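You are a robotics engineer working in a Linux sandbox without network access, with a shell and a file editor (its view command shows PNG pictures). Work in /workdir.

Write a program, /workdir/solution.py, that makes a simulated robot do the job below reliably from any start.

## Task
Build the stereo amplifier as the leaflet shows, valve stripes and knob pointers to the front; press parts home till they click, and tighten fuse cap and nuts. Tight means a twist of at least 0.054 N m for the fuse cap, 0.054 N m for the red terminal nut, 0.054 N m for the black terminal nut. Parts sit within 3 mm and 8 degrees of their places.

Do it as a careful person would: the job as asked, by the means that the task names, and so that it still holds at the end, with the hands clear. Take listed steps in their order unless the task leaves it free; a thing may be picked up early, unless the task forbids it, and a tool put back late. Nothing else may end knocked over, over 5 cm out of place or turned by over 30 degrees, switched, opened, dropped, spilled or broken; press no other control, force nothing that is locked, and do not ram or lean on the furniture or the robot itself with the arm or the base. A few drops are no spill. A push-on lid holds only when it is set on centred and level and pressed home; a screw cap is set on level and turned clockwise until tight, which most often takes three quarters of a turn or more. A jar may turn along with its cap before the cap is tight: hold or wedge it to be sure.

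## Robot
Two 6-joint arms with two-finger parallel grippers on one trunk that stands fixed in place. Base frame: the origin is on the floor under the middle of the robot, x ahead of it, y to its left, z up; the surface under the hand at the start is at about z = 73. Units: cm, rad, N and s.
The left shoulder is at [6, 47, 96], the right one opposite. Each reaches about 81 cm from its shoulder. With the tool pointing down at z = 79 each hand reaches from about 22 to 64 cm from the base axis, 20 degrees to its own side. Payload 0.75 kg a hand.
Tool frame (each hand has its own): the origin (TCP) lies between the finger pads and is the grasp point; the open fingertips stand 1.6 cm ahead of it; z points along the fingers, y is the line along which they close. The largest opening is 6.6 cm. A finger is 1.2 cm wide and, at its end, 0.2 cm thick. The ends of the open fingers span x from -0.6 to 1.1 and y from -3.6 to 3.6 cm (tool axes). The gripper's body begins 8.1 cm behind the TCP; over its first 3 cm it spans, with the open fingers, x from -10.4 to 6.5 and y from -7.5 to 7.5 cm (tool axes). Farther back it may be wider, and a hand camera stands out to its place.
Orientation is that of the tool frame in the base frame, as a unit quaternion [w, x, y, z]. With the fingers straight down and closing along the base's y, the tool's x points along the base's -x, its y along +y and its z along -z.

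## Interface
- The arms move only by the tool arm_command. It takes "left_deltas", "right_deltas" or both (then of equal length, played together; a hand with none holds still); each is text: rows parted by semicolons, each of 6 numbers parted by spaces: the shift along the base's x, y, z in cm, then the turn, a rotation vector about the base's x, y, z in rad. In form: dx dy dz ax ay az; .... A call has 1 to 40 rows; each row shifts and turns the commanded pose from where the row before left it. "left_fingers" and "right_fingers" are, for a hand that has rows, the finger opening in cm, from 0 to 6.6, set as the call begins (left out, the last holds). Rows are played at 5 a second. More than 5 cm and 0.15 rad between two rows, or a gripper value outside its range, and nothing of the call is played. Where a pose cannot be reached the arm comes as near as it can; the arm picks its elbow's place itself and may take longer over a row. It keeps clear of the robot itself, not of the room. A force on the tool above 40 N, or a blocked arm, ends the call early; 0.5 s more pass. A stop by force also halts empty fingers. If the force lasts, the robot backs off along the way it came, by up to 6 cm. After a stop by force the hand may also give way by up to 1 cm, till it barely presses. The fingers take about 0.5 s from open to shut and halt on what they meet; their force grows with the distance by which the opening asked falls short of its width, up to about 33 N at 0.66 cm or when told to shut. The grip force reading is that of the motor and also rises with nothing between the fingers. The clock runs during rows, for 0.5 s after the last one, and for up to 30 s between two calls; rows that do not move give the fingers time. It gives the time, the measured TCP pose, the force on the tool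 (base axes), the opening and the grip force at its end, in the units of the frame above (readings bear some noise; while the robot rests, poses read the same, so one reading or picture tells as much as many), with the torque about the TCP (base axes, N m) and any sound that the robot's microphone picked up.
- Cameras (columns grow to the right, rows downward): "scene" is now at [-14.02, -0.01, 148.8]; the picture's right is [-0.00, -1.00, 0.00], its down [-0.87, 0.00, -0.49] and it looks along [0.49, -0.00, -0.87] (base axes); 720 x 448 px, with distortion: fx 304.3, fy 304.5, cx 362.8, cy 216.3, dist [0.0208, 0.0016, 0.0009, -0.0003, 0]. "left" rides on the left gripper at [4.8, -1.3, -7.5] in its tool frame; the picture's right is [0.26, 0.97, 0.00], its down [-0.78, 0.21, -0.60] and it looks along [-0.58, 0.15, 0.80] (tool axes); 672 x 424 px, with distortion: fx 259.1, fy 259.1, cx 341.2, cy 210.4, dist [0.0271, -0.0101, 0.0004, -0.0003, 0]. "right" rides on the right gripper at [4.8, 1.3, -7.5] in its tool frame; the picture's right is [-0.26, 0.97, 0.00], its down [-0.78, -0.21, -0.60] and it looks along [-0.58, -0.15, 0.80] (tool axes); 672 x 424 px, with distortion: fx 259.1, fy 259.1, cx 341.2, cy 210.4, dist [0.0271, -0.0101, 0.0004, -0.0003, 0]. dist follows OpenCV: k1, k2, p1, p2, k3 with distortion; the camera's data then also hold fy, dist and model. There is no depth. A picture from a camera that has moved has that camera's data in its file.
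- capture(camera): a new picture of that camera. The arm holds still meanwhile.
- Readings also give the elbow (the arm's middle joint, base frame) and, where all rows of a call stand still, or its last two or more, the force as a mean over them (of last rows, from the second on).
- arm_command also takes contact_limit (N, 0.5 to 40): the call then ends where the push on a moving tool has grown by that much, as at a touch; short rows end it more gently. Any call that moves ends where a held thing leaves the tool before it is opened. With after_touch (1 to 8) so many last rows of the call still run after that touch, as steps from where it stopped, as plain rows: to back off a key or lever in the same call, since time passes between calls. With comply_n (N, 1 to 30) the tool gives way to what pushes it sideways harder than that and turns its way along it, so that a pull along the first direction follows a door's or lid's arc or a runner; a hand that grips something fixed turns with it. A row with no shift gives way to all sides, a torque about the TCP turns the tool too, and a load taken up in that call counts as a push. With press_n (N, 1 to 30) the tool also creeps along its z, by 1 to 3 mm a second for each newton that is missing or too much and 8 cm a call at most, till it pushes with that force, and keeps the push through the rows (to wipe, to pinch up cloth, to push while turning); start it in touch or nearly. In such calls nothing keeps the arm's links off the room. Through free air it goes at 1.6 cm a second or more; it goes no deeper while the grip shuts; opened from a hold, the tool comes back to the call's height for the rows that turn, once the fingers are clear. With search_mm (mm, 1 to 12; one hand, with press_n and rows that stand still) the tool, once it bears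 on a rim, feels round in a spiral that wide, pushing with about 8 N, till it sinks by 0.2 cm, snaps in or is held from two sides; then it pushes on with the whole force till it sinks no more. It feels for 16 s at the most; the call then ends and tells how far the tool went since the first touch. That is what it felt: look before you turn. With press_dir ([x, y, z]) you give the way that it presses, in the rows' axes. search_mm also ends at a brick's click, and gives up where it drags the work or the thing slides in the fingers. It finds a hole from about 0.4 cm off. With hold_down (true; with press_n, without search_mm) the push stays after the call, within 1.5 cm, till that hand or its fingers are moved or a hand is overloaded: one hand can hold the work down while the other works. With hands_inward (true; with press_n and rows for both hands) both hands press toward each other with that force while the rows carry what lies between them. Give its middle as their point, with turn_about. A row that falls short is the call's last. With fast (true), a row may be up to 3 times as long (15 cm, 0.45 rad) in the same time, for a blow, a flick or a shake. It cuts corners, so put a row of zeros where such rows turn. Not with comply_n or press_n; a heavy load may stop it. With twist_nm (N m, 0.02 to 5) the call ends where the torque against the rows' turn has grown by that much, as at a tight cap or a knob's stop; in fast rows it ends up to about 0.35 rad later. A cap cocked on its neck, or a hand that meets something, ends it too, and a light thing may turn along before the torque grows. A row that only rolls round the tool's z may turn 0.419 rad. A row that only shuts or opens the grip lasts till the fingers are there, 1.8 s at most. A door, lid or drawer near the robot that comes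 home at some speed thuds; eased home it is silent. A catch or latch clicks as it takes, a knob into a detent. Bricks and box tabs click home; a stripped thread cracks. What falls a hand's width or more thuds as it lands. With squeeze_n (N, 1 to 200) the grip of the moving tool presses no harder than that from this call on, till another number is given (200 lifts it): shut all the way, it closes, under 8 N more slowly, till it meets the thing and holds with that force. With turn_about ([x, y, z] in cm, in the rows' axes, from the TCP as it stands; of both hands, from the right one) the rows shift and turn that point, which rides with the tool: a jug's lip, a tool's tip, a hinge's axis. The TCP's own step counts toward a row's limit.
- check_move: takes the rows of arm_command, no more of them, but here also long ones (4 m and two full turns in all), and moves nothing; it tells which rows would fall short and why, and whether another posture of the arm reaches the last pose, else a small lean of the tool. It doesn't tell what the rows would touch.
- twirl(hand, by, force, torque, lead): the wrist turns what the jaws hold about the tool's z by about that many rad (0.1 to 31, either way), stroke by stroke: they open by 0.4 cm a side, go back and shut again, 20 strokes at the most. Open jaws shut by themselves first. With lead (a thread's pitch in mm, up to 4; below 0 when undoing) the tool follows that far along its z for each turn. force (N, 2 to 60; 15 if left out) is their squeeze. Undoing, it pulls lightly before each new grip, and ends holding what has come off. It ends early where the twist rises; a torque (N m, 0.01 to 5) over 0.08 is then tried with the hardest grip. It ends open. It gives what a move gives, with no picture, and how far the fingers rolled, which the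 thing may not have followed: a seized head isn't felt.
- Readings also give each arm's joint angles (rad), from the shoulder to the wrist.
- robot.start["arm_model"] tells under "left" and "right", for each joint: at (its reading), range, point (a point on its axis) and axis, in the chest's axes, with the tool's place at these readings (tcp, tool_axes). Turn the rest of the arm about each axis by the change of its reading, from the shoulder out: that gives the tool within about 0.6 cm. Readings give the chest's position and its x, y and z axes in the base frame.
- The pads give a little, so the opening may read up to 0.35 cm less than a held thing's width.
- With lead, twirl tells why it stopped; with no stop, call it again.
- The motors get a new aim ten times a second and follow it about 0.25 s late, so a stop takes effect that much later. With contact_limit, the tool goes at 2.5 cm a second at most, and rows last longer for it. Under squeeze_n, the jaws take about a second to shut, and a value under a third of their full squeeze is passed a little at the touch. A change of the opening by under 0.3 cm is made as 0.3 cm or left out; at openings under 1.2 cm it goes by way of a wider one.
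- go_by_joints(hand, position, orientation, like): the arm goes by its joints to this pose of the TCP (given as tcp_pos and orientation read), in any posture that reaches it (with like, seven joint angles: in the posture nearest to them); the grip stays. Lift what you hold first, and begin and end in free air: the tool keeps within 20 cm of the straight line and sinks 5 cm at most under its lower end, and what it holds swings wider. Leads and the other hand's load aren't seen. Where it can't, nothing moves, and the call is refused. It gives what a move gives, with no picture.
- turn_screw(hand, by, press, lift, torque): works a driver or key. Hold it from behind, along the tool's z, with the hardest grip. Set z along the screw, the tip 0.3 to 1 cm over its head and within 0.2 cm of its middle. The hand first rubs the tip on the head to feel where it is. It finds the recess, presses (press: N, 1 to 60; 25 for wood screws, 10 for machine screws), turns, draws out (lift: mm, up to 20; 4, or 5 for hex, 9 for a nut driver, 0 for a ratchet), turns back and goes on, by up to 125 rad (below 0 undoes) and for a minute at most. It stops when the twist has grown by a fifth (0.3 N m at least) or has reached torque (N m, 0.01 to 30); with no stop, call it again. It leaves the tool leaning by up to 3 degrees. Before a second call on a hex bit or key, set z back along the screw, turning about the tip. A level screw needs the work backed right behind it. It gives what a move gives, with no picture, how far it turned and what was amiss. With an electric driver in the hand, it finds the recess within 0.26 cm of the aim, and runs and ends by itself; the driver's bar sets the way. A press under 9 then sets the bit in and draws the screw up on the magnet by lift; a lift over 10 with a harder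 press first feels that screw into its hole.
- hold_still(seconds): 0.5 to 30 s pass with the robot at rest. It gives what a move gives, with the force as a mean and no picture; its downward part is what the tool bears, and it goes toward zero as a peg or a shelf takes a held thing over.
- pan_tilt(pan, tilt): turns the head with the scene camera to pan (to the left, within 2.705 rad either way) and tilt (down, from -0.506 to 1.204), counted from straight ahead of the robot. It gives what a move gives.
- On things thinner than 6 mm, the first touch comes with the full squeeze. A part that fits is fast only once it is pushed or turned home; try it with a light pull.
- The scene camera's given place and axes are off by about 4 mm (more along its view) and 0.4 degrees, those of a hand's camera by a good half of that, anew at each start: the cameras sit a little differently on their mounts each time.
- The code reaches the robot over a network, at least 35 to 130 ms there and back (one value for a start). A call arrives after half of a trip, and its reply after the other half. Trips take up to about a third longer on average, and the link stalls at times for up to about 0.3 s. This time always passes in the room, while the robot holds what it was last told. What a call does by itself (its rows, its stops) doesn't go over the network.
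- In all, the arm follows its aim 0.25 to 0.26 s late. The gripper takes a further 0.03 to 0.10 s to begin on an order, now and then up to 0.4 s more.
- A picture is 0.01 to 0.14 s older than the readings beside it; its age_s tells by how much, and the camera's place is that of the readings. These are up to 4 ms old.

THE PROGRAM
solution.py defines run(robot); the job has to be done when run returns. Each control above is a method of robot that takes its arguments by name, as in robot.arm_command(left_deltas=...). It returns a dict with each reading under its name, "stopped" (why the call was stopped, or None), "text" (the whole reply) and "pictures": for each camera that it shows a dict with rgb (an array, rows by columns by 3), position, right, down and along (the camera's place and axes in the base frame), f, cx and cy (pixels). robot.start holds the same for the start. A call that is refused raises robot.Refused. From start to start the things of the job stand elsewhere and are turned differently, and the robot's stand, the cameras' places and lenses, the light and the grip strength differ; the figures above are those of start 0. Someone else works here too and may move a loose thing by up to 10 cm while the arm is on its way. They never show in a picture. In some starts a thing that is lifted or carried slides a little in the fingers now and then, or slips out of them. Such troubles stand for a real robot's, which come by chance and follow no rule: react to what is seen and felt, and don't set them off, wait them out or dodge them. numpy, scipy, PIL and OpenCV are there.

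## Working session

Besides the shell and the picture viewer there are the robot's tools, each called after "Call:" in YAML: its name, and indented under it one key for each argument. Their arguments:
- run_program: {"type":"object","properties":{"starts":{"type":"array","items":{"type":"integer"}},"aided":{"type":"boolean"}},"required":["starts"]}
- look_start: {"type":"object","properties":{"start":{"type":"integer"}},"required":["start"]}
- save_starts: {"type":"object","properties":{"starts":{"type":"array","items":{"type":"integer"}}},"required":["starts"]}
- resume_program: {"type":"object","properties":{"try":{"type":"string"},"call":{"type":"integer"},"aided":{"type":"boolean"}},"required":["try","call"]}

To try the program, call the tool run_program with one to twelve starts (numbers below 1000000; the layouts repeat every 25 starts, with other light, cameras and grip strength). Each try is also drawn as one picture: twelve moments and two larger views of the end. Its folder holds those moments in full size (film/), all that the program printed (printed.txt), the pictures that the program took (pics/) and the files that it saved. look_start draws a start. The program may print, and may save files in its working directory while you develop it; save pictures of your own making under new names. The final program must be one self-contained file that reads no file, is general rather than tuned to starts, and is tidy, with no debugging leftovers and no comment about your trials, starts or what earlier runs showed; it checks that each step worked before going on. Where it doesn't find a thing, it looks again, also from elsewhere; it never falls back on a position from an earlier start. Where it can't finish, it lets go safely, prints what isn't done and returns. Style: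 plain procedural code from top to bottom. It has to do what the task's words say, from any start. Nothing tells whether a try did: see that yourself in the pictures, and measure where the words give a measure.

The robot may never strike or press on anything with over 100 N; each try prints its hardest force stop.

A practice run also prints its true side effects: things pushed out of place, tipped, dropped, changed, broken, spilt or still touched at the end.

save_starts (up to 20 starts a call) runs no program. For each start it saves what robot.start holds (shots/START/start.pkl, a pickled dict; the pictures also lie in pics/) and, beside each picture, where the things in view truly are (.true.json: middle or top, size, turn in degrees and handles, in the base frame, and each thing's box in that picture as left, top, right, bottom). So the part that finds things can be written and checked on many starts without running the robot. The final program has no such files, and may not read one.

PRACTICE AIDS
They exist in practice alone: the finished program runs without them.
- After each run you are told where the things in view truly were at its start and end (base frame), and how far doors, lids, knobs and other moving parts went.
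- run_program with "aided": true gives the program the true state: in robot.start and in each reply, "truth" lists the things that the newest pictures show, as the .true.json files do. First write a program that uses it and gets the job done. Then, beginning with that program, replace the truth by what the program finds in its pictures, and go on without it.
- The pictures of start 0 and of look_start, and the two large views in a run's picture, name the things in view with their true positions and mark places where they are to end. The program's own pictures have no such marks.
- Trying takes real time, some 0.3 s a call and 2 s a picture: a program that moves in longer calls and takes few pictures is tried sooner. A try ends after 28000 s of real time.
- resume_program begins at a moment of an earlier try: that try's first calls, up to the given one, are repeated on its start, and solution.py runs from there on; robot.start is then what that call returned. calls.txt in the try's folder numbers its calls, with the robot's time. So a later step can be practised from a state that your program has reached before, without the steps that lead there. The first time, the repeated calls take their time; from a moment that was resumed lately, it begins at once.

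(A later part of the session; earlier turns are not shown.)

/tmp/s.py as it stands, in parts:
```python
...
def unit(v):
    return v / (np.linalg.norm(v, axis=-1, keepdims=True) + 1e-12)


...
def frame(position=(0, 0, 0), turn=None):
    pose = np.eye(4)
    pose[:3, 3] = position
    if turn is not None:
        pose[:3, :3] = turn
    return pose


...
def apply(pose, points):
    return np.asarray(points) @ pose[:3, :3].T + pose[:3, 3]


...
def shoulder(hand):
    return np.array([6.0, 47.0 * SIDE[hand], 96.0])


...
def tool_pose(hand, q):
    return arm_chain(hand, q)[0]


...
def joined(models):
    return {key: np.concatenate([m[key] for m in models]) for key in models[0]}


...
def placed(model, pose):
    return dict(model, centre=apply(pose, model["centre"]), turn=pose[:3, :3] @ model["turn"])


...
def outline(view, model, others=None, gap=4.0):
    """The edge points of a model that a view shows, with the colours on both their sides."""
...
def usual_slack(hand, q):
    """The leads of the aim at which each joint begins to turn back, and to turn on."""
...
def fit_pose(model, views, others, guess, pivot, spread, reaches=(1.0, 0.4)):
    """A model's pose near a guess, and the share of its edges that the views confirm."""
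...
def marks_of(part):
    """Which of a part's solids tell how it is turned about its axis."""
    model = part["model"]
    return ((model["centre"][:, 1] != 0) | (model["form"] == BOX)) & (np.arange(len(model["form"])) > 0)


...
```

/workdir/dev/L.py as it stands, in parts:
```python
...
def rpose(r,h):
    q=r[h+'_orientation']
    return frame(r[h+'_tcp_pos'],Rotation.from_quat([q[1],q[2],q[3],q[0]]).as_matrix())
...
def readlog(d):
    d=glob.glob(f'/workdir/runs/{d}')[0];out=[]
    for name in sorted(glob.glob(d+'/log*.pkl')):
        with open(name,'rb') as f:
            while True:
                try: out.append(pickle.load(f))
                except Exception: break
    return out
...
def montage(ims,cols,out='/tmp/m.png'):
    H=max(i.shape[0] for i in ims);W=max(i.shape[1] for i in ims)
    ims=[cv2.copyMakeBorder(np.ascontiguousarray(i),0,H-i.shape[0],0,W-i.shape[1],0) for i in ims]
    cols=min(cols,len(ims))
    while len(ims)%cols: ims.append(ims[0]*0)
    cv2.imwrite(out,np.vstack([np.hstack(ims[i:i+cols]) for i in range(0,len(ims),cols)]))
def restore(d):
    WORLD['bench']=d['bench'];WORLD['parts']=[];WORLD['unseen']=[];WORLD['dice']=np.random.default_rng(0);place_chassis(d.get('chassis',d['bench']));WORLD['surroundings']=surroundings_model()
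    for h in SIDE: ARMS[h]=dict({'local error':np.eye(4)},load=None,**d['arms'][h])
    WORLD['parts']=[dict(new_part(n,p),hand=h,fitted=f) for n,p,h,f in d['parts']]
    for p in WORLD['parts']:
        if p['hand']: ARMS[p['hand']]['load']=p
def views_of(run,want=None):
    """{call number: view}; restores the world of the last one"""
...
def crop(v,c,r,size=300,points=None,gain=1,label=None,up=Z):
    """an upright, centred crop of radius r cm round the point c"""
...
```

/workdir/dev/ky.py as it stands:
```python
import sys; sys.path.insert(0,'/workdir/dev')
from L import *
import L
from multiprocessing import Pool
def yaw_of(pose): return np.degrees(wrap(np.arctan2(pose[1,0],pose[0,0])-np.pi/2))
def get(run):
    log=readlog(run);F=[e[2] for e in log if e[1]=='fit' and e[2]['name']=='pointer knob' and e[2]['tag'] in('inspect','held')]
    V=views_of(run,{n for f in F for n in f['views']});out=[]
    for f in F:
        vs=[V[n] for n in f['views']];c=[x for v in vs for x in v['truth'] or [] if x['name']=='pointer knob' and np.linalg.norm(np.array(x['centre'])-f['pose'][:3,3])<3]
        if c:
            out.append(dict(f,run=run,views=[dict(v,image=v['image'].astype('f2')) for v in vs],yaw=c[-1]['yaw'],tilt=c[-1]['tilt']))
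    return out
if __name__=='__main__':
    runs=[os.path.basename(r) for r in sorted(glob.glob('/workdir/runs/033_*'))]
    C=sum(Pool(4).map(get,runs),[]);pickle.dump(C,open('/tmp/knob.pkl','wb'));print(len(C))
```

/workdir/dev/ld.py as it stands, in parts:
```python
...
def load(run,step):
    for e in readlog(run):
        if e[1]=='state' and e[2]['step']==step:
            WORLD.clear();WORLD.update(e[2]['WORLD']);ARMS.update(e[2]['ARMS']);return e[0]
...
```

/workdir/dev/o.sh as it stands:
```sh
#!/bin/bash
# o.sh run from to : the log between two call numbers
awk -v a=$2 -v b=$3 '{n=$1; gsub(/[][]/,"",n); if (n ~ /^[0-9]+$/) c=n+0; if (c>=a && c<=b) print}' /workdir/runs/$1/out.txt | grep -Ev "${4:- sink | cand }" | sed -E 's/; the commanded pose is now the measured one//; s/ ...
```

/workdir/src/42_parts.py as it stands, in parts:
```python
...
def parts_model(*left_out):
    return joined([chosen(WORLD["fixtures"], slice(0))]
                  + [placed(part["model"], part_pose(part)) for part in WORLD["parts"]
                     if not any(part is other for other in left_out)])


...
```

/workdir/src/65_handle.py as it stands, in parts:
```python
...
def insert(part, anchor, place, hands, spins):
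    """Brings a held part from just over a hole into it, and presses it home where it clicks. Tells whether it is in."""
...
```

```bash
cd /workdir; cat > dev/ky2.py <<'E'
from ky import *
C=pickle.load(open('/tmp/knob.pkl','rb'))
res=[];ims=[]
for c in C:
    if c['pose'][2,2]<.9: continue
    vs=[dict(v,image=v['image'].astype('f4')) for v in c['views']];restore(vs[-1]['state'])
    part=WORLD['parts'][c['index']];pose=c['pose'];m=dict(part['model'],weight=marks_of(part)*1.0)
    others=joined([WORLD['fixtures'],parts_model(part)])
    e=lambda p:(yaw_of(p)-c['yaw']+180)%360-180
    F=[fit_pose(m,[v],others,pose,pose@frame((-.73,0,2.1)),np.array([.1,.1,.001,.001,.001,.15]),(0.5,)) for v in vs]
    el=[np.degrees(np.arcsin(unit(v['pose'][:3,3]-pose[:3,3]-2*Z)[2])) for v in vs]
    w=np.array([f[1] for f in F])*np.sin(np.radians(el))**2+1e-9
    new=np.average([e(f[0]) for f in F],weights=w)
    res.append((c['tag']=='inspect',e(pose),new))
    if c['tag']=='inspect' and pose[2,3]>78:
        print(c['run'][4:],vs[-1]['n'],'old %.1f new %.1f'%(e(pose),new),' '.join('%.1f(%.2f,%d)'%(e(f[0]),f[1],l) for f,l in zip(F,el)))
        if abs(e(pose))>3.5: ims+=[crop(v,apply(pose,2*Z),2,260,[outline(v,placed(part['model'],pose),others)['point']]) for v in vs[:2]]
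r=np.array(res)
for k in (1,0):
    a=r[r[:,0]==k][:,1:];print(k,len(a),a.mean(0),a.std(0),np.abs(a).max(0))
montage(ims[:8],4)
E
cd dev; python ky2.py
```

```text
start28 752 old 3.7 new 0.5 0.2(0.76,68) 1.0(0.75,45)
start28 774 old 4.4 new 0.8 0.5(0.77,68) 1.3(0.74,46)
start28 827 old 1.0 new 0.2 0.3(0.74,68) 0.1(0.75,46)
start29 708 old -0.3 new -0.4 0.2(0.74,69) -1.4(0.76,46)
start29 774 old -6.4 new -1.5 -1.5(0.68,67) -1.5(0.69,47)
start29 801 old 1.9 new -0.1 -0.7(0.72,68) 0.8(0.74,47)
start33 708 old -0.3 new -0.4 -0.1(0.73,70) -1.0(0.75,49)
start33 767 old 1.8 new -0.6 -0.3(0.70,68) -1.3(0.68,46)
start33 788 old 0.9 new -0.7 -0.4(0.71,68) -1.2(0.70,47)
start35 720 old 4.2 new 1.3 1.1(0.70,68) 1.7(0.75,46)
start35 771 old -2.8 new -0.4 0.2(0.73,69) -1.3(0.73,45)
start35 791 old -1.2 new -0.1 0.3(0.75,68) -0.6(0.75,46)
start39 719 old 3.5 new 0.9 0.6(0.72,67) 1.3(0.78,47)
start39 772 old -1.7 new -0.1 1.0(0.76,69) -1.8(0.76,46)
start41 921 old 5.0 new 0.3 0.1(0.74,67) 0.6(0.76,45)
start41 948 old -0.1 new -0.3 0.0(0.78,68) -0.7(0.78,46)
start41 1004 old 1.7 new 0.5 -0.2(0.74,68) 1.4(0.75,47)
start42 728 old -0.4 new -0.2 0.5(0.76,66) -1.3(0.77,46)
start42 748 old 4.9 new 1.3 0.7(0.76,68) 2.5(0.75,45)
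start42 813 old 2.6 new 0.7 0.5(0.76,68) 1.0(0.75,45)
start42 870 old -4.3 new -0.8 -0.5(0.69,69) -1.2(0.75,47)
start44 720 old 2.2 new 0.2 0.0(0.72,68) 0.4(0.74,45)
start44 748 old 1.3 new 0.0 0.0(0.72,67) -0.1(0.73,46)
start44 785 old 5.3 new 1.2 0.9(0.68,69) 1.6(0.64,50)
start44 805 old 0.9 new -0.0 0.0(0.71,69) -0.1(0.72,45)
start44 879 old 0.2 new -0.6 -0.3(0.73,68) -1.1(0.76,47)
start44 900 old 1.5 new -0.2 -0.0(0.75,68) -0.5(0.74,46)
start51 817 old 3.3 new 0.6 0.1(0.72,71) 1.4(0.75,46)
start51 879 old -3.0 new -0.5 -0.2(0.74,68) -0.9(0.76,46)
start57 692 old 0.8 new 0.9 1.7(0.76,69) -0.4(0.77,44)
start57 747 old 0.1 new 0.5 -0.0(0.76,68) 1.3(0.77,47)
start62 794 old 0.4 new 0.1 0.5(0.76,69) -0.5(0.79,45)
start62 814 old 3.9 new 1.2 0.7(0.78,68) 2.0(0.76,46)
start62 868 old -0.8 new -0.1 -0.5(0.75,68) 0.5(0.77,46)
start86 813 old 1.9 new 0.0 -0.2(0.74,67) 0.4(0.75,46)
start86 871 old -1.0 new -0.4 -0.6(0.76,69) 0.1(0.78,48)
1 65 [0.452 0.067] [2.341 0.582] [6.417 1.471]
0 127 [ 0.169 -0.118] [1.983 0.752] [7.232 2.579]
```

View /tmp/m.png

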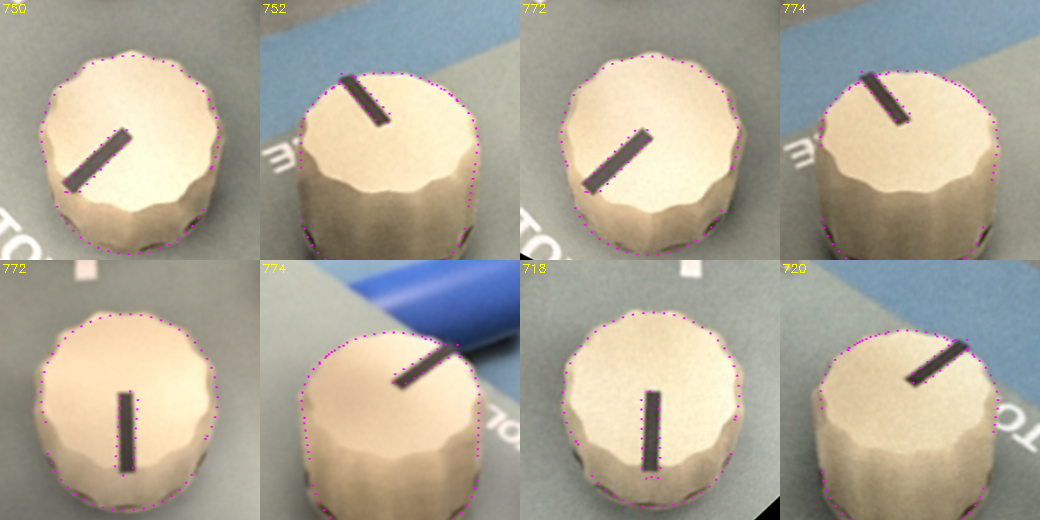

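```bash
cd /workdir; rm /tmp/knob.pkl; cat > dev/jt.py <<'E'
import sys; sys.path.insert(0,'/workdir/dev')
from L import *
ims=[]
for run in ('033_start35','033_start62'):
    log=readlog(run);F=[e[2] for e in log if e[1]=='fit' and e[2]['name']=='pilot lamp jewel' and e[2]['tag']=='inspect' and e[2]['pose'][2,3]>78][:2]
    V=views_of(run,{n for f in F for n in f['views']})
    for f in F:
        print(run,f['views'],np.degrees(np.arccos(f['pose'][2,2])),f['match'])
        for n in f['views'][:2]:
            v=V[n];ims.append(crop(v,apply(f['pose'],.5*Z),1.7,260,[outline(v,placed(KINDS[f['name']]['model'],f['pose']),WORLD['fixtures'])['point']]))
montage(ims,4)
E
python dev/jt.py; dev/o.sh 033_start29 803 830 " cand " | cut -c1-200;  dev/o.sh 033_start44 748 786 " cand " | cut -c1-250
```

```text
033_start35 [301, 303] 2.2327988755155763 0.6642179942967854
033_start35 [328, 330] 9.724557857830371 0.6643706301770353
033_start62 [343, 345] 6.849985662338836 0.6537191853138654
033_start62 [367, 369] 7.600209413771153 0.6788191689547826
  806 inspect [804, 806] [0.00 0.61] d [-16.1 -47.0 3.5] [89 -47 -148] [0.76 36.86] [16.5 -40.2 -3.0] t94 y-111 TRUE [16.2 -40.7 -3.0] yaw 0.0 tilt 94
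  806 plan right pitch 127 h 3.1 w 5.12 to [-11.2 -32.9 -2.6]
  808 before [808] [0.75] d [0.2 -0.2 0.2] [0 -0 1] [0.73]
    816 hover [-0.3 0.3 0.1] [-0.1 -0.3 -0.9] 3 F [3 -1 2]
  817 grip [-0.01 0.04 -0.01] 5.18
  823 held [823] [0.75] d [0.5 0.6 -0.5] [3 -1 0] [0.59]
   [824] ['stopped in row 4 (right hand): the force on the tool passed its limit at 40 N ']
   [826] ['stopped in row 5 (right hand): the force on the tool passed its limit at 40 N ']
  829 held [829] [0.32] d [-0.2 -1.1 2.2] [2 -2 -2] [0.59]
  748 inspect [746, 748] [0.66 0.58] d [-0.2 -0.3 -1.0] [-0 0 -1] [0.56 27.51] [-6.0 -9.8 1.4] t3 y-81 TRUE [-6.0 -9.7 1.4] yaw -82.0 tilt 1
  748 SEATED True [1.0 1.3 9.7] TRUE [-6.0 -9.7 1.4] yaw -82.0 tilt 1
  748 plan right pitch -15 h 0.8 w 2.86 to [-6.0 -9.8 0.2]
  750 before [750] [0.62] d [0.3 0.3 0.0] [0 -0 1] [0.51]
    756 hover [0.3 1.0 -0.6] [-0.5 0.6 -0.9] 2 F [-7 -8 1]
  757 grip [0.08 -0.03 -0.08] 2.83
   [760] ['heard: pop']
   [763] MOVED black terminal nut [42.0, 15.1, 80.8] 0 -> [42.0, 15.0, 81.0] 1
   [769] MOVED red terminal nut [46.6, 15.1, 80.8] 0 -> [46.5, 14.9, 80.9] 0
   [770] MOVED black terminal nut [42.0, 15.0, 81.0] 1 -> [41.8, 14.9, 80.8] 0
   [770] MOVED fuse cap [42.0, 0.0, 81.6] 0 -> [41.8, -0.1, 81.6] 0
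   [775] MOVED black terminal nut [41.8, 14.9, 80.8] 0 -> [41.8, 14.8, 81.1] 1
   [775] MOVED fuse cap [41.8, -0.1, 81.6] 0 -> [41.7, -0.2, 81.8] 1
   [776] MOVED red terminal nut [46.5, 14.9, 80.9] 0 -> [46.3, 14.8, 80.8] 0
   [776] MOVED black terminal nut [41.8, 14.8, 81.1] 1 -> [41.7, 14.8, 80.8] 0
   [776] MOVED fuse cap [41.7, -0.2, 81.8] 1 -> [41.6, -0.2, 81.6] 0
  783 chassis [-0.32 -0.20 0.00 0.00 -0.00 -0.01] 0.75 16.49 219.51
  785 inspect [783, 785] [0.66 0.65] d [1.5 2.7 -8.7] [3 -3 -0] [0.52 23.44] [-6.4 -10.0 1.5] t4 y-83 TRUE [-6.4 -10.0 1.5] yaw -88.0 tilt 0
  786 top right 0.00
```

View /tmp/m.png

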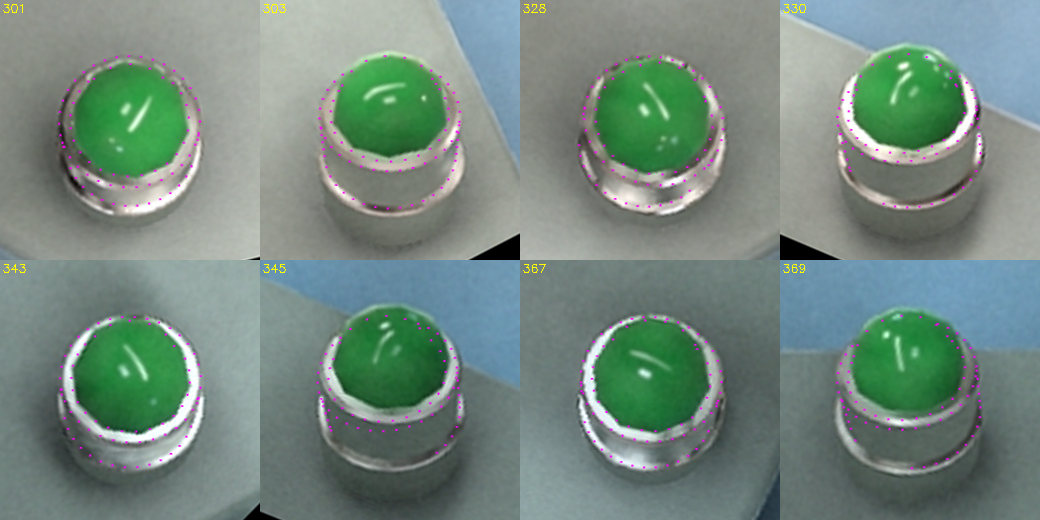

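```bash
cd /workdir; cat src/52*.py; cat > /tmp/a.py <<'E'
import sys; sys.path.insert(0,'/workdir/dev')
from L import *
run='033_start29'
log=readlog(run)
for e in log:
    if 816<=e[0]<=830 and len(e)>3 and isinstance(e[3],dict) and 'right_tcp_pos' in e[3]:
        r=e[3];T=rpose(r,'right');print(e[0],e[1],r['right_tcp_pos'],T[:3,2].round(2),r['right_force'],r['right_opening'],r['right_joint angles'])
V=views_of(run,{808,823,829})
montage([np.ascontiguousarray(v['image'].clip(0,255).astype('uint8')[:,:,::-1]) for v in V.values()],2)
E
python /tmp/a.py
```

```text
# ---------------------------------------------------------------------------
# Paths that keep clear of the bench, the parts and the other arm.
# ---------------------------------------------------------------------------

def arm_balls(hand, q, opening, loaded=True):
    """Balls that fill a hand, its forearm and what it holds."""
    arm = ARMS[hand]
    tool, points, _ = arm_chain(hand, q + arm["errors"][:6])
    balls = [moved_balls(tool, SHUT_HAND + opening * HAND_SPREAD),
             np.column_stack([np.linspace(points[3], points[2], 6)[1:], np.full(5, 4.5)])]
    if loaded and arm["load"]:
        part = arm["load"]
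        radius = np.linalg.norm(part["model"]["half"][0, :2]) if part["symmetry"] == 2 else part["radius"]
        heights = np.linspace(part["foot"] + 0.6 * radius, part["top"] - 0.6 * radius, 5)
        balls.append(moved_balls(tool @ part["pose"], np.array([(0, 0, z, radius) for z in heights])))
    return moved_balls(base_error(hand), np.vstack(balls))


def arm_model(hand):
    balls = arm_balls(hand, ARMS[hand]["q"], ARMS[hand]["opening"])
    return joined([solid(BALL, b[:3], [b[3] + 1.3] * 3, SHINY, weight=0) for b in balls if b[3] > 0.4])


def all_obstacles(hand):
    return joined([obstacles(ARMS[hand]["load"]), arm_model(OTHER[hand])] + WORLD["unseen"])


def rising(hand, q, height):
    """Joint readings that lift the tool straight up, or about the shoulder where that is out of reach."""
    path, count = [q], int(np.ceil(height / 2))
    for _ in range(count):
        pose = true_tool(hand, path[-1])
        lifted = joints_for(hand, shifted(pose, Z * height / count))
        if np.isnan(lifted[0]):
            lifted = path[-1].copy()
            lifted[1] -= height / count / np.linalg.norm(pose[:3, 3] - shoulder(hand))
        path.append(lifted)
    return path


def way_to(hand, start, goal, opening, model):
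    """Joint readings that lead up, across and down to the goal with as much room as its ends allow, or None."""
    ups, downs = rising(hand, start, 16), rising(hand, goal, 16)
    own = [room(model, np.array([arm_balls(hand, q, opening) for q in path]), 3) for path in (ups, downs)]
    usable = [np.minimum.accumulate(r.min(1)) > min(r[0].min(), 0.5) - 0.15 for r in own]
    most = np.min([r[some].max(0) for r, some in zip(own, usable)], 0) - 0.15
    for i, j in sorted(itertools.product((0, 1, 2, 4, 6, 8), repeat=2), key=sum):
        count = 2 + int(np.abs(ups[i] - downs[j]) @ (50, 40, 30, 15, 15, 10) / 3)
        needed = most.clip(-0.6, min(2.5, 0.15 * count))
        if usable[0][i] and usable[1][j] and np.all(np.minimum(own[0][i], own[1][j]) > needed):
            across = np.linspace(ups[i], downs[j], count)
            balls = np.array([arm_balls(hand, q, opening) for q in across])
            if np.all(room(model, balls, 3) > needed) and clear_of_deck(hand, across[1:]).all():
                return ups[1:i + 1] + downs[j::-1]
    return None


def any_way_to(hand, goal, opening):
    """A way to the goal, if need be by a place of retreat from either end; or None."""
    start, model = ARMS[hand]["q"], all_obstacles(hand)
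    path = way_to(hand, start, goal, opening, model)
    retreats = [home_joints(hand)]
    for tool in (true_tool(hand), true_tool(hand, goal)):
        retreats += [joints_for(hand, shifted(tool, 6 * way + Z)) for way in (-tool[:3, 2], X, -X, Y, -Y)]
    for q in retreats:
        if not path and np.isfinite(q[0]) and room(model, arm_balls(hand, q, opening), 2).min() > 1:
            first = way_to(hand, start, q, opening, model)
            second = first and way_to(hand, q, goal, opening, model)
            path = second and first + second
    return path


def home_joints(hand):
    return inverse_kinematics(hand, frame((26, 38 * SIDE[hand], 105), DOWN), 0, 0)


def travel(hand, goal, fingers=None):
    """Takes the arm to the given joint readings. Tells whether it got there."""
    arm = ARMS[hand]
    if np.isnan(goal[0]):
        return False
    if np.abs(goal - arm["q"]).max() > 0.3:
        arm["local error"] = np.eye(4)
    for _ in range(3):
        path = any_way_to(hand, goal, max(arm["opening"], fingers or 0))
        if not path:
            return False
        if drive(hand, path, fingers=fingers, rest=2)["stopped"]:
            lift(hand, 3.0)
            if arm["load"] and not grips(hand, arm["load"]):
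                return False
        if np.linalg.norm(difference(true_tool(hand, goal), true_tool(hand)) * np.repeat([1, 12], 3)) < 2:
            return True
    return False


def go_home(hand):
    return np.abs(ARMS[hand]["q"] - home_joints(hand)).max() < 0.1 or travel(hand, home_joints(hand))


def make_way(hand):
    """Gets the other arm out of a hand's way."""
    return go_home(OTHER[hand]) or (go_home(hand) and go_home(OTHER[hand]))


def lift(hand, height, **options):
    return drive(hand, rising(hand, ARMS[hand]["q"], height)[1:], pace=0.25, **options)


def height_over(hand, point, goal):
    return apply(true_tool(hand), point)[2] - apply(goal, point)[2]


def offset_from(hand, point, goal):
    return (apply(true_tool(hand), point) - apply(goal, point)) * (1, 1, 0)


def way_up(tool):
    """The shift for each cm of height by which open fingers pass a part between them, also where they stand aslant."""
    across = tool[:3, 1] * (abs(tool[2, 1]) > 0.1)
    return (Z - across[2] * across) / (1 - across[2] ** 2)


def lower(hand, point, goal):
    """Lowers a point of the tool to its place in a goal pose, correcting sideways on the way down."""
    way = way_up(goal)
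    for _ in range(30):
        height = height_over(hand, point, goal)
        if height < 0.08 or bearing(hand) > TOUCH + 2 or strained(hand):
            break
        centred = np.linalg.norm(offset_from(hand, point, shifted(goal, height * way))) < min(0.06 + 0.2 * height, 0.2)
        step = np.clip(0.45 * height, 0.2, 0.8) if centred else 0.05
        if not shift_to(hand, point, apply(goal, point) + max(height - step, 0) * way):
            break


def draw_up(hand, point, height, pull=18):
    """Raises a point of the tool, pulling no harder than given. Tells whether it came free."""
    start = true_tool(hand)
    way = Z if ARMS[hand]["load"] else way_up(start)
    for k in range(30):
        risen = height_over(hand, point, start)
        if risen > height or bearing(hand) < -pull:
            return risen > height
        centred = np.linalg.norm(offset_from(hand, point, shifted(start, risen * way))) < 0.25
        step = 0.3 + 0.6 * max(risen, 0) * centred
        if not shift_to(hand, point, apply(start, point) + max(risen + step, 0.2 * k) * way):
            return not lift(hand, height - risen + 0.3)["stopped"]
    return False
816 arm_command [64.51, -40.82, 76.51] [ 0.07  0.54 -0.84] [2.8, -1.1, 2.4] 6.59 [-0.08, 1.096, 0.0, 0.855, 0.616, 1.225, 1.665]
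817 arm_command [64.5, -40.82, 76.43] [ 0.07  0.54 -0.84] [-10.9, 0.5, 3.2] 5.18 [-0.08, 1.098, 0.0, 0.855, 0.614, 1.225, 1.667]
818 arm_command [64.47, -40.83, 76.47] [ 0.06  0.54 -0.84] [-13.6, 2.3, -0.1] 5.18 [-0.079, 1.103, 0.0, 0.841, 0.607, 1.241, 1.677]
819 arm_command [64.39, -40.82, 76.5] [ 0.05  0.54 -0.84] [-14.6, 1.7, -1.9] 5.18 [-0.08, 1.11, 0.0, 0.827, 0.606, 1.257, 1.684]
820 arm_command [64.34, -40.84, 76.8] [ 0.04  0.54 -0.84] [-13.3, 1.8, -2.8] 5.18 [-0.08, 1.108, 0.0, 0.817, 0.602, 1.272, 1.695]
821 arm_command [64.31, -40.82, 77.2] [ 0.03  0.54 -0.84] [-10.1, 0.4, -4.8] 5.18 [-0.08, 1.108, 0.0, 0.805, 0.599, 1.292, 1.71]
822 arm_command [63.13, -40.9, 76.8] [-0.01  0.54 -0.84] [20.8, -1.2, -15.6] 5.18 [-0.084, 1.108, 0.0, 0.82, 0.592, 1.33, 1.733]
824 arm_command [61.16, -40.68, 77.34] [-0.08  0.54 -0.84] [-14.9, 0.7, -3.5] 5.26 [-0.077, 1.059, 0.0, 0.899, 0.571, 1.36, 1.714]
825 arm_command [60.52, -40.72, 77.96] [-0.11  0.54 -0.84] [19.5, -0.6, -13.7] 5.26 [-0.079, 1.051, 0.0, 0.899, 0.565, 1.4, 1.745]
826 arm_command [58.25, -40.07, 77.72] [-0.18  0.54 -0.82] [-11.9, 0.0, -3.3] 5.29 [-0.07, 1.021, 0.0, 0.981, 0.565, 1.424, 1.7]
827 arm_command [57.83, -40.26, 79.04] [-0.2   0.55 -0.81] [12.6, -0.5, -9.9] 5.29 [-0.075, 1.005, 0.0, 0.97, 0.564, 1.477, 1.737]
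828 arm_command [35.86, -31.85, 77.88] [-0.28  0.47 -0.84] [1.6, -0.7, -1.4] 5.18 [0.162, 0.489, 0.0, 2.07, 0.681, 0.937, 0.681]
830 arm_command [36.12, -31.36, 77.31] [-0.31  0.43 -0.85] [-5.7, -0.6, -1.9] 5.18 [0.192, 0.52, 0.0, 2.026, 0.632, 0.951, 0.726]
```

View /tmp/m.png

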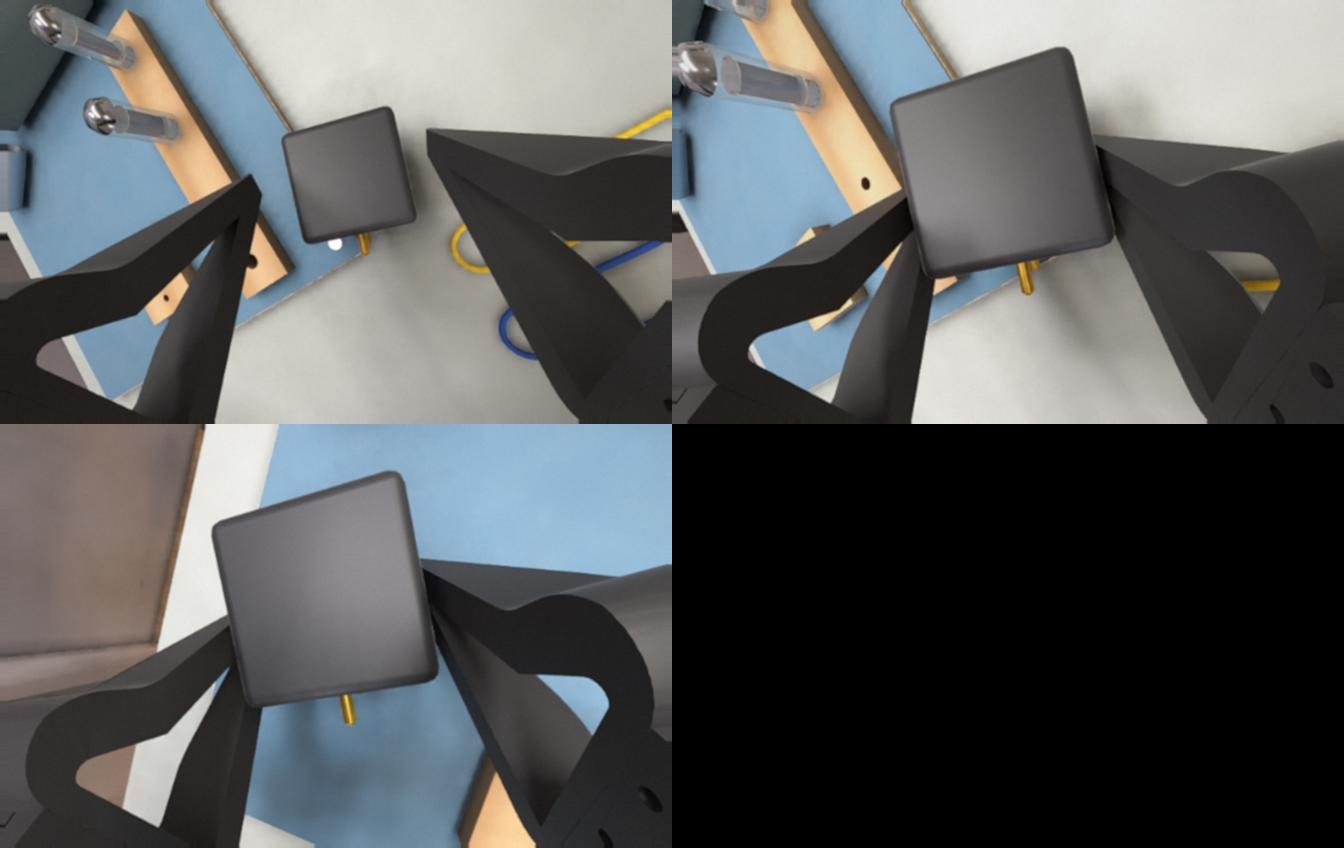

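```bash
cd /workdir; sed -n 1,212p src/50*.py; cat > /tmp/a.py <<'E'
import sys; sys.path.insert(0,'/workdir/dev')
from L import *
run='033_start29'
log=readlog(run)
for e in log:
    if 819<=e[0]<=826 and len(e)>3 and isinstance(e[3],dict) and 'right_tcp_pos' in e[3]:
        print(e[0],e[2],e[3]['t'],e[3]['right_torque'])
E
python /tmp/a.py | cut -c1-700
```

```text
# ---------------------------------------------------------------------------
# Driving the arms. The joints sag and trail their aims by their friction, and
# their readings are off by amounts that are estimated from pictures of the bench.
# ---------------------------------------------------------------------------

WORLD = {}
ARMS = {}
# For each joint, in rad or rad per N m: sag under weight, friction, its growth with weight, give under a push.
SAG = np.array([0, 2.3, 1.9, 6, 6, 0]) * 1e-3
FRICTION = np.array([2.3, 7.5, 6, 2.2, 3.6, 2.8]) * 1e-3
LOAD_FRICTION = np.array([0, 1.1, 0.5, 2, 2.5, 0]) * 1e-3
GIVE = np.array([4.5, 4.5, 5, 18, 18, 30]) * 1e-3
# Joint offsets, camera mount (shift, turn) and arm base (shift, turn).
ERROR_SPREAD = np.repeat([0.015, 0.06, 0.2, 0.004, 1.5, 0.012], 3)
TOUCH = 5.5
STILL = np.zeros(6)
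NEIGHBOURS = np.mgrid[-4:5, -4:5, -4:5].reshape(3, -1).T


def read_joints(reply, hand):
    """Joint angles, sharpened by the finer readings of the tool and the elbow."""
    q = np.delete(np.array(reply[hand + "_joint angles"], float), 2)
    tool, points, axes = arm_chain(hand, q)
    elbow = np.cross(axes, points[2] - points) * (np.arange(6) < 2)[:, None]
    slopes = np.vstack([np.cross(axes, tool[:3, 3] - points).T, elbow.T, 10 * np.eye(6)])
    misses = np.r_[reply[hand + "_tcp_pos"] - tool[:3, 3], reply[hand + "_elbow"] - points[2], np.zeros(6)]
    return q + np.linalg.lstsq(slopes, misses, rcond=None)[0]


def note_readings(reply):
    for hand, arm in ARMS.items():
        arm.update(q=read_joints(reply, hand), opening=reply[hand + "_opening"],
                   force=np.array(reply[hand + "_force"], float))
    note_sounds(reply)


def note_sounds(reply):
    for line in reply["text"].splitlines():
        if line.startswith("heard"):
            WORLD["clicks"] += line.count("snap") + line.count("click") - line.count("pop")


def usual_slack(hand, q):
    """The leads of the aim at which each joint begins to turn back, and to turn on."""
    tool, points, axes = arm_chain(hand, q)
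    weights = ((7.8, 0.35 * points[0] + 0.65 * points[2], 1), (10.9, (points[2] + points[3]) / 2, 2),
               (11.0, points[3] + 8.6 * tool[:3, 2], 4))
    load = sum(np.sum(np.cross(middle - points, -Z * weight / 100) * axes, 1) * (np.arange(6) <= last)
               for weight, middle, last in weights)
    return np.outer((-1, 1), FRICTION + LOAD_FRICTION * np.abs(load)) - SAG * load


def set_up_arms(robot):
    WORLD.clear()
    WORLD.update(robot=robot, parts=[], unseen=[], clicks=0)
    for hand in SIDE:
        q = read_joints(robot.start, hand)
        mount = inverse(tool_pose(hand, q)) @ stated_camera_pose(robot.start["pictures"][hand])
        slack = usual_slack(hand, q)
        ARMS[hand] = {"aim": q + slack.mean(0), "slack": slack, "heading": np.zeros(6), "stated mount": mount,
                      "errors": np.zeros(18), "doubt": np.diag(ERROR_SPREAD ** 2), "sightings": [],
                      "local error": np.eye(4), "load": None}
    note_readings(robot.start)


def base_error(hand):
    arm = ARMS[hand]
    shift, turn = arm["errors"][12:15], arm["errors"][15:]
    return arm["local error"] @ frame(shoulder(hand) + shift, rot(turn)) @ frame(-shoulder(hand))


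def true_tool(hand, q=None):
    """Where the tool truly is at the given, or else the present, joint readings."""
    arm = ARMS[hand]
    return base_error(hand) @ tool_pose(hand, (arm["q"] if q is None else q) + arm["errors"][:6])


def camera_mount(hand):
    return nudged(ARMS[hand]["stated mount"], ARMS[hand]["errors"][6:12])


def clear_of_deck(hand, q):
    """Whether the robot, which goes by its readings alone, will find its hand clear of its own deck."""
    angles = q.reshape(-1, 6) * np.where([1, 0, 0, 1, 0, 1], -SIDE[hand], 1)
    if not len(angles):
        return np.zeros(q.shape[:-1], bool)
    upper = Rotation.from_euler("ZY", angles[:, :2])
    lower = upper * Rotation.from_euler("Y", angles[:, 2:3] - np.pi / 2)
    wrist = shoulder(hand) + upper.apply(UPPER_ARM) + lower.apply(FOREARM * X)
    turn = (lower * Rotation.from_euler("XYX", angles[:, 3:])).as_matrix() @ FLANGE_TO_TOOL
    points = wrist[:, ::2, None] + turn[:, ::2] @ (HAND_BODY[:, :3] + WRIST_TO_TCP * Z).T
    gaps = np.linalg.norm((points - DECK_EDGE[:, None]).clip(0), axis=1) - HAND_BODY[:, 3]
    return (gaps.min(1) > 0.4).reshape(q.shape[:-1])


def joints_for(hand, poses, margin=0.05):
    """The joint readings at which the tool truly has each pose; NaN where it is out of reach."""
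    q = inverse_kinematics(hand, inverse(base_error(hand)) @ poses, ARMS[hand]["errors"][:6], margin)
    return np.where(clear_of_deck(hand, np.nan_to_num(q))[..., None], q, np.nan)


def point_slopes(hand, point):
    """How a point of the tool moves with each joint."""
    tool, points, axes = arm_chain(hand, ARMS[hand]["q"] + ARMS[hand]["errors"][:6])
    return np.cross(axes, apply(tool, point) - points)


def command(hand, rows, fingers=None, **options):
    if fingers is not None:
        options[hand + "_fingers"] = float(np.clip(fingers, 0, WIDE_OPEN))
    text = "; ".join(" ".join("%.5f" % value for value in row) for row in rows)
    reply = WORLD["robot"].arm_command(**{hand + "_deltas": text}, **options)
    note_readings(reply)
    reply["cut short"] = bool(reply["stopped"]) or "out of reach" in reply["text"]
    if reply["cut short"]:
        slack = usual_slack(hand, ARMS[hand]["q"])
        ARMS[hand].update(aim=ARMS[hand]["q"] + slack.mean(0), slack=slack, heading=np.zeros(6))
    return reply


def play(hand, aims, pace=1.0, rest=0, **options):
    """Sends the arm's aim through the given joint angles, then lets it rest for some rows."""
    arm = ARMS[hand]
    rows, pose = [], tool_pose(hand, arm["aim"])
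    for aim in aims:
        step = difference(tool_pose(hand, aim), pose)
        count = 1 + int(max(np.linalg.norm(step[:3]) / 4, np.linalg.norm(step[3:]) / 0.135,
                            np.abs(aim - arm["aim"]).max() / 0.22) / pace)
        while True:
            poses = [pose] + [tool_pose(hand, q) for q in np.linspace(arm["aim"], aim, count + 1)[1:]]
            steps = np.array([difference(b, a) for a, b in zip(poses, poses[1:])])
            if np.all(np.linalg.norm(steps.reshape(-1, 2, 3), axis=2) < (4.8, 0.145)):
                break
            count += 1
        rows += list(steps)
        arm["aim"], pose = aim, poses[-1]
    rows += [STILL] * rest
    for first in range(0, len(rows), 40):
        reply = command(hand, rows[first:first + 40], **options)
        if reply["cut short"]:
            break
    return reply


def drive(hand, path, **options):
    """Moves through joint readings, with each aim set ahead by the joints' slack."""
    arm = ARMS[hand]
    aims, before, heading = [], arm["q"], arm["heading"]
    for q in path:
        heading = np.where(np.abs(q - before) > 0.002, np.sign(q - before), heading)
        slack = usual_slack(hand, q)
        aims.append(q + slack.mean(0) + heading * np.ptp(slack, axis=0) / 2)
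        before = q
    reply = play(hand, aims, **options)
    if not reply["cut short"]:
        miss = (path[-1] - arm["q"]) * (options.get("rest", 0) > 0 and abs(bearing(hand)) < 9 and not strained(hand))
        play_share = 0.7 * miss.clip(-0.012, 0.012)
        arm.update(slack=slack + play_share, aim=arm["aim"] - miss + play_share, heading=heading)
    return reply


def learn_slack(hand, before):
    """In free air, a joint that has just moved is at one end of its slack, and none is beyond it."""
    arm = ARMS[hand]
    moved, lead = arm["q"] - before, arm["aim"] - arm["q"]
    for j in range(6):
        end = int(lead[j] > arm["slack"][:, j].mean())
        way, surplus = 2 * end - 1, lead[j] - arm["slack"][end, j]
        if moved[j] * way > 0.0015 or surplus * way > 0:
            arm["slack"][slice(None) if way == arm["heading"][j] else end, j] += surplus
        if moved[j] * way > 0.0015:
            arm["heading"][j] = way


def shift_aim(hand, shifts):
    """Shifts the aim by the given steps. Tells whether they were played."""
    aim = inverse_kinematics(hand, shifted(tool_pose(hand, ARMS[hand]["aim"]), np.sum(shifts, 0)), 0, -0.15)
    if np.isnan(aim[0]) or command(hand, [np.r_[shift, 0, 0, 0] for shift in shifts] + [STILL])["cut short"]:
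        return False
    ARMS[hand]["aim"] = aim
    return True


def shift_to(hand, point, target):
    """Brings a point of the tool to a place nearby. The aim is only shifted, as turns are played coarsely."""
    arm = ARMS[hand]
    tool, points, axes = arm_chain(hand, arm["aim"])
    per_shift = np.linalg.inv(np.hstack([np.cross(axes, tool[:3, 3] - points), axes]))[:3]
    slopes = point_slopes(hand, point)
    miss = target - apply(true_tool(hand), point)
    shift, before = miss, arm["q"]
    for step in (0.3, 0.1, 0.04, 0.015):
        shifts = shift + step * NEIGHBOURS
        lead = arm["aim"] - arm["q"] + shifts @ per_shift
        left = (miss - (lead - lead.clip(*arm["slack"])) @ slopes) * (1, 1, 0.3)
        shift = shifts[np.argmin(np.sum(left ** 2 + 0.004 * (shifts - miss) ** 2, 1))]
    count = 1 + int(np.linalg.norm(shift) / 0.7)
    played = shift_aim(hand, [shift / count] * count)
    if played and -TOUCH - 2.5 < bearing(hand) < TOUCH:
        learn_slack(hand, before)
    return played


def strained(hand):
    return np.linalg.norm(ARMS[hand]["force"]) > 29


def bearing(hand):
    """How hard the tool bears down, in N, going by the shoulder's torque. Friction adds a little."""
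    _, points, axes = arm_chain(hand, ARMS[hand]["q"])
    lever = np.cross(axes[1], points[3] - points[1])
    return lever @ ARMS[hand]["force"] / lever[2]
819 {'right_deltas': '0.07170 -0.08241 0.35379 0.00000 0.00000 0.00000; 0.00000 0.00000 0.00000 0.00000 0.00000 0.00000'} 1612.4 [0.0, -0.18, -0.13]
820 {'right_deltas': '0.05566 -0.00632 0.42762 0.00000 0.00000 0.00000; 0.05566 -0.00632 0.42762 0.00000 0.00000 0.00000; 0.00000 0.00000 0.00000 0.00000 0.00000 0.00000'} 1613.6 [-0.04, -0.13, -0.11]
821 {'right_deltas': '0.07896 -0.00903 0.52975 0.00000 0.00000 0.00000; 0.07896 -0.00903 0.52975 0.00000 0.00000 0.00000; 0.00000 0.00000 0.00000 0.00000 0.00000 0.00000'} 1614.7 [-0.02, -0.16, -0.12]
822 {'right_deltas': '-0.16046 -0.03818 0.89327 -0.00206 0.00074 -0.00011; -0.17776 -0.03756 0.88815 -0.00211 0.00075 -0.00016; -0.02942 0.00532 0.74932 0.00011 -0.00005 -0.00029; -0.03920 0.00470 0.74794 0.00002 -0.00003 -0.00030; 0.00000 0.00000 0.00000 0.00000 0.00000 0.00000'} 1616.3 [-0.02, -0.15, -0.13]
824 {'right_deltas': '-1.11250 -0.06323 -1.49030 0.00284 0.06015 0.00337; -0.09047 0.01440 1.99608 0.00016 -0.00009 -0.00081; -2.22432 1.91527 1.69319 -0.00336 -0.03235 0.11124; -2.64023 1.77978 1.54892 -0.00110 -0.03215 0.11160; -3.02991 1.60812 1.37600 0.00118 -0.03182 0.11195; -3.38788 1.40327 1.17658 0.00345 -0.03135 0.11230; -3.70913 1.16887 0.95311 0.00573 -0.03074 0.11265; -3.98927 0.90908 0.70835 0.00799 -0.03000 0.11299; -4.22454 0.62858 0.44530 0.01024 -0.02911 0.11332; -4.41193 0.33238 0.16719 0.01247 -0.02809 0.11364; -0.14208 0.06154 -2.93159 -0.00078 0.03081 -0.00212; -0.01980 -0.01252 -2.00651 -0.00040 0.00033 0.00120; -0.02132 -0.01218 -2.00550 -0.00037 0.00037 0.00119; -0.02
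825 {'right_deltas': '-0.00126 -0.01164 0.80907 -0.00094 -0.00258 0.00008; -0.01315 -0.01160 0.80738 -0.00099 -0.00257 0.00006; -0.02501 -0.01155 0.80551 -0.00104 -0.00256 0.00004; -0.02837 0.00539 0.74880 0.00008 -0.00003 -0.00031; -0.03841 0.00476 0.74752 0.00000 -0.00002 -0.00031'} 1619.5 [0.05, -0.17, -0.11]
826 {'right_deltas': '-0.63140 -0.06685 -0.41339 0.00467 0.04262 -0.00668; 0.31186 -0.01702 2.44180 -0.00117 -0.01658 -0.00088; -2.37439 2.14098 0.88253 0.00995 -0.04751 0.12241; -2.84309 1.95204 0.74310 0.01068 -0.04710 0.12206; -3.28154 1.71792 0.58518 0.01139 -0.04652 0.12194; -3.68363 1.44222 0.41080 0.01207 -0.04577 0.12206; -4.04374 1.12927 0.22223 0.01273 -0.04483 0.12241; -4.35687 0.78403 0.02192 0.01338 -0.04371 0.12300; -4.61871 0.41203 -0.18749 0.01403 -0.04240 0.12381; -0.28488 -0.05884 -2.99966 -0.00574 0.03057 0.00118; -0.02262 -0.01182 -2.00435 -0.00035 0.00042 0.00117; -0.02366 -0.01144 -2.00312 -0.00032 0.00047 0.00115; -0.02440 -0.01101 -2.00184 -0.00030 0.00051 0.00113; 0.
```

```bash
cd /workdir; cat > /tmp/a.py <<'E'
import sys; sys.path.insert(0,'/workdir/dev')
from L import *
for run in sorted(glob.glob('runs/033_*')):
    run=os.path.basename(run);log=readlog(run);last=None;R={e[0]:e[3] for e in log if len(e)>3 and isinstance(e[3],dict) and 'right_tcp_pos' in e[3]};o=[]
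    for e in log:
        if e[1]!='v': continue
        d=e[2];H=[(n,h) for n,p,h,f in d['parts'] if h]
        if H and H!=last and any(w in H[0][0] for w in('transf','shield')):
            h=H[0][1];restore(d);a=ARMS[h];n=e[0]
            s=usual_slack(h,a['q']);T=tool_pose(h,a['q'])
            if n-2 in R: o.append('%s%s r%.0f up%.1f lag%.0f F%.0f'%(H[0][0].split()[-1][0],h[0],np.linalg.norm(T[:2,3]-shoulder(h)[:2]),R[n-1][h+'_tcp_pos'][2]-R[n-2][h+'_tcp_pos'][2],1000*(a['aim']-a['q']-s[0])[1],R[n-1][h+'_force'][2]))
        last=H
    print(run[4:],' | '.join(o))
E
python /tmp/a.py | cut -c1-300
```

```text
Traceback (most recent call last):
  File "/tmp/a.py", line 11, in <module>
    if n-2 in R: o.append('%s%s r%.0f up%.1f lag%.0f F%.0f'%(H[0][0].split()[-1][0],h[0],np.linalg.norm(T[:2,3]-shoulder(h)[:2]),R[n-1][h+'_tcp_pos'][2]-R[n-2][h+'_tcp_pos'][2],1000*(a['aim']-a['q']-s[0])[1],R[n-1][h+'_force'][2]))
                                                                                                                                                                                       ~^^^^^^^
KeyError: 'aim'
```

```bash
cd /workdir; sed -i "s/ lag%.0f//; s/,1000\*(a\['aim'\]-a\['q'\]-s\[0\])\[1\]//" /tmp/a.py; python /tmp/a.py | cut -c1-300
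```

```text
start28 tr r46 up2.2 F-12 | tl r26 up2.6 F-13 | tl r21 up2.7 F-11 | sr r43 up3.0 F-4 | sr r47 up3.0 F-4
start29 tr r57 up-0.4 F-16 | tr r34 up2.7 F-12 | tl r40 up2.2 F-11 | tl r40 up2.3 F-11 | tl r34 up2.4 F-12 | sr r48 up2.9 F-4 | sr r38 up3.0 F-7
start33 tr r33 up2.5 F-11 | tr r36 up2.5 F-12 | tl r57 up1.7 F-11 | tl r32 up2.6 F-11 | sr r47 up2.9 F-4 | sr r46 up3.0 F-5
start35 tr r28 up2.7 F-10 | tl r27 up2.7 F-13 | tl r24 up2.8 F-12 | sr r40 up2.9 F-5 | sr r31 up3.0 F-5 | sr r42 up3.0 F-4
start39 tr r38 up2.3 F-13 | tl r49 up1.8 F-11 | sl r47 up2.8 F-5 | sl r31 up2.9 F-5 | sr r41 up2.9 F-4
start41 tr r39 up2.3 F-12 | tl r28 up2.7 F-12 | sr r50 up3.0 F-4 | sr r39 up3.0 F-4 | sr r44 up2.9 F-5
start42 tr r32 up2.3 F-12 | tl r41 up2.4 F-11 | sr r52 up2.9 F-4 | sr r44 up3.0 F-4
start44 tr r37 up2.6 F-12 | tl r34 up2.3 F-15 | sr r49 up3.2 F-4 | sr r40 up3.0 F-6
start51 tr r49 up2.2 F-12 | tl r42 up2.2 F-11 | tl r38 up2.4 F-11 | sr r46 up2.9 F-4 | sr r57 up3.1 F-4
start57 tr r36 up2.5 F-10 | tl r46 up2.1 F-11 | tl r39 up2.4 F-11 | sr r49 up2.8 F-5 | sr r52 up3.1 F-4
start62 tr r53 up2.0 F-10 | tl r36 up2.4 F-12 | tl r44 up2.2 F-11 | sr r55 up2.8 F-5 | sr r52 up2.9 F-5 | sr r37 up3.0 F-5
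start86 tr r44 up1.9 F-12 | tl r29 up2.7 F-12 | sl r65 up2.8 F-5 | sr r44 up2.8 F-6
```

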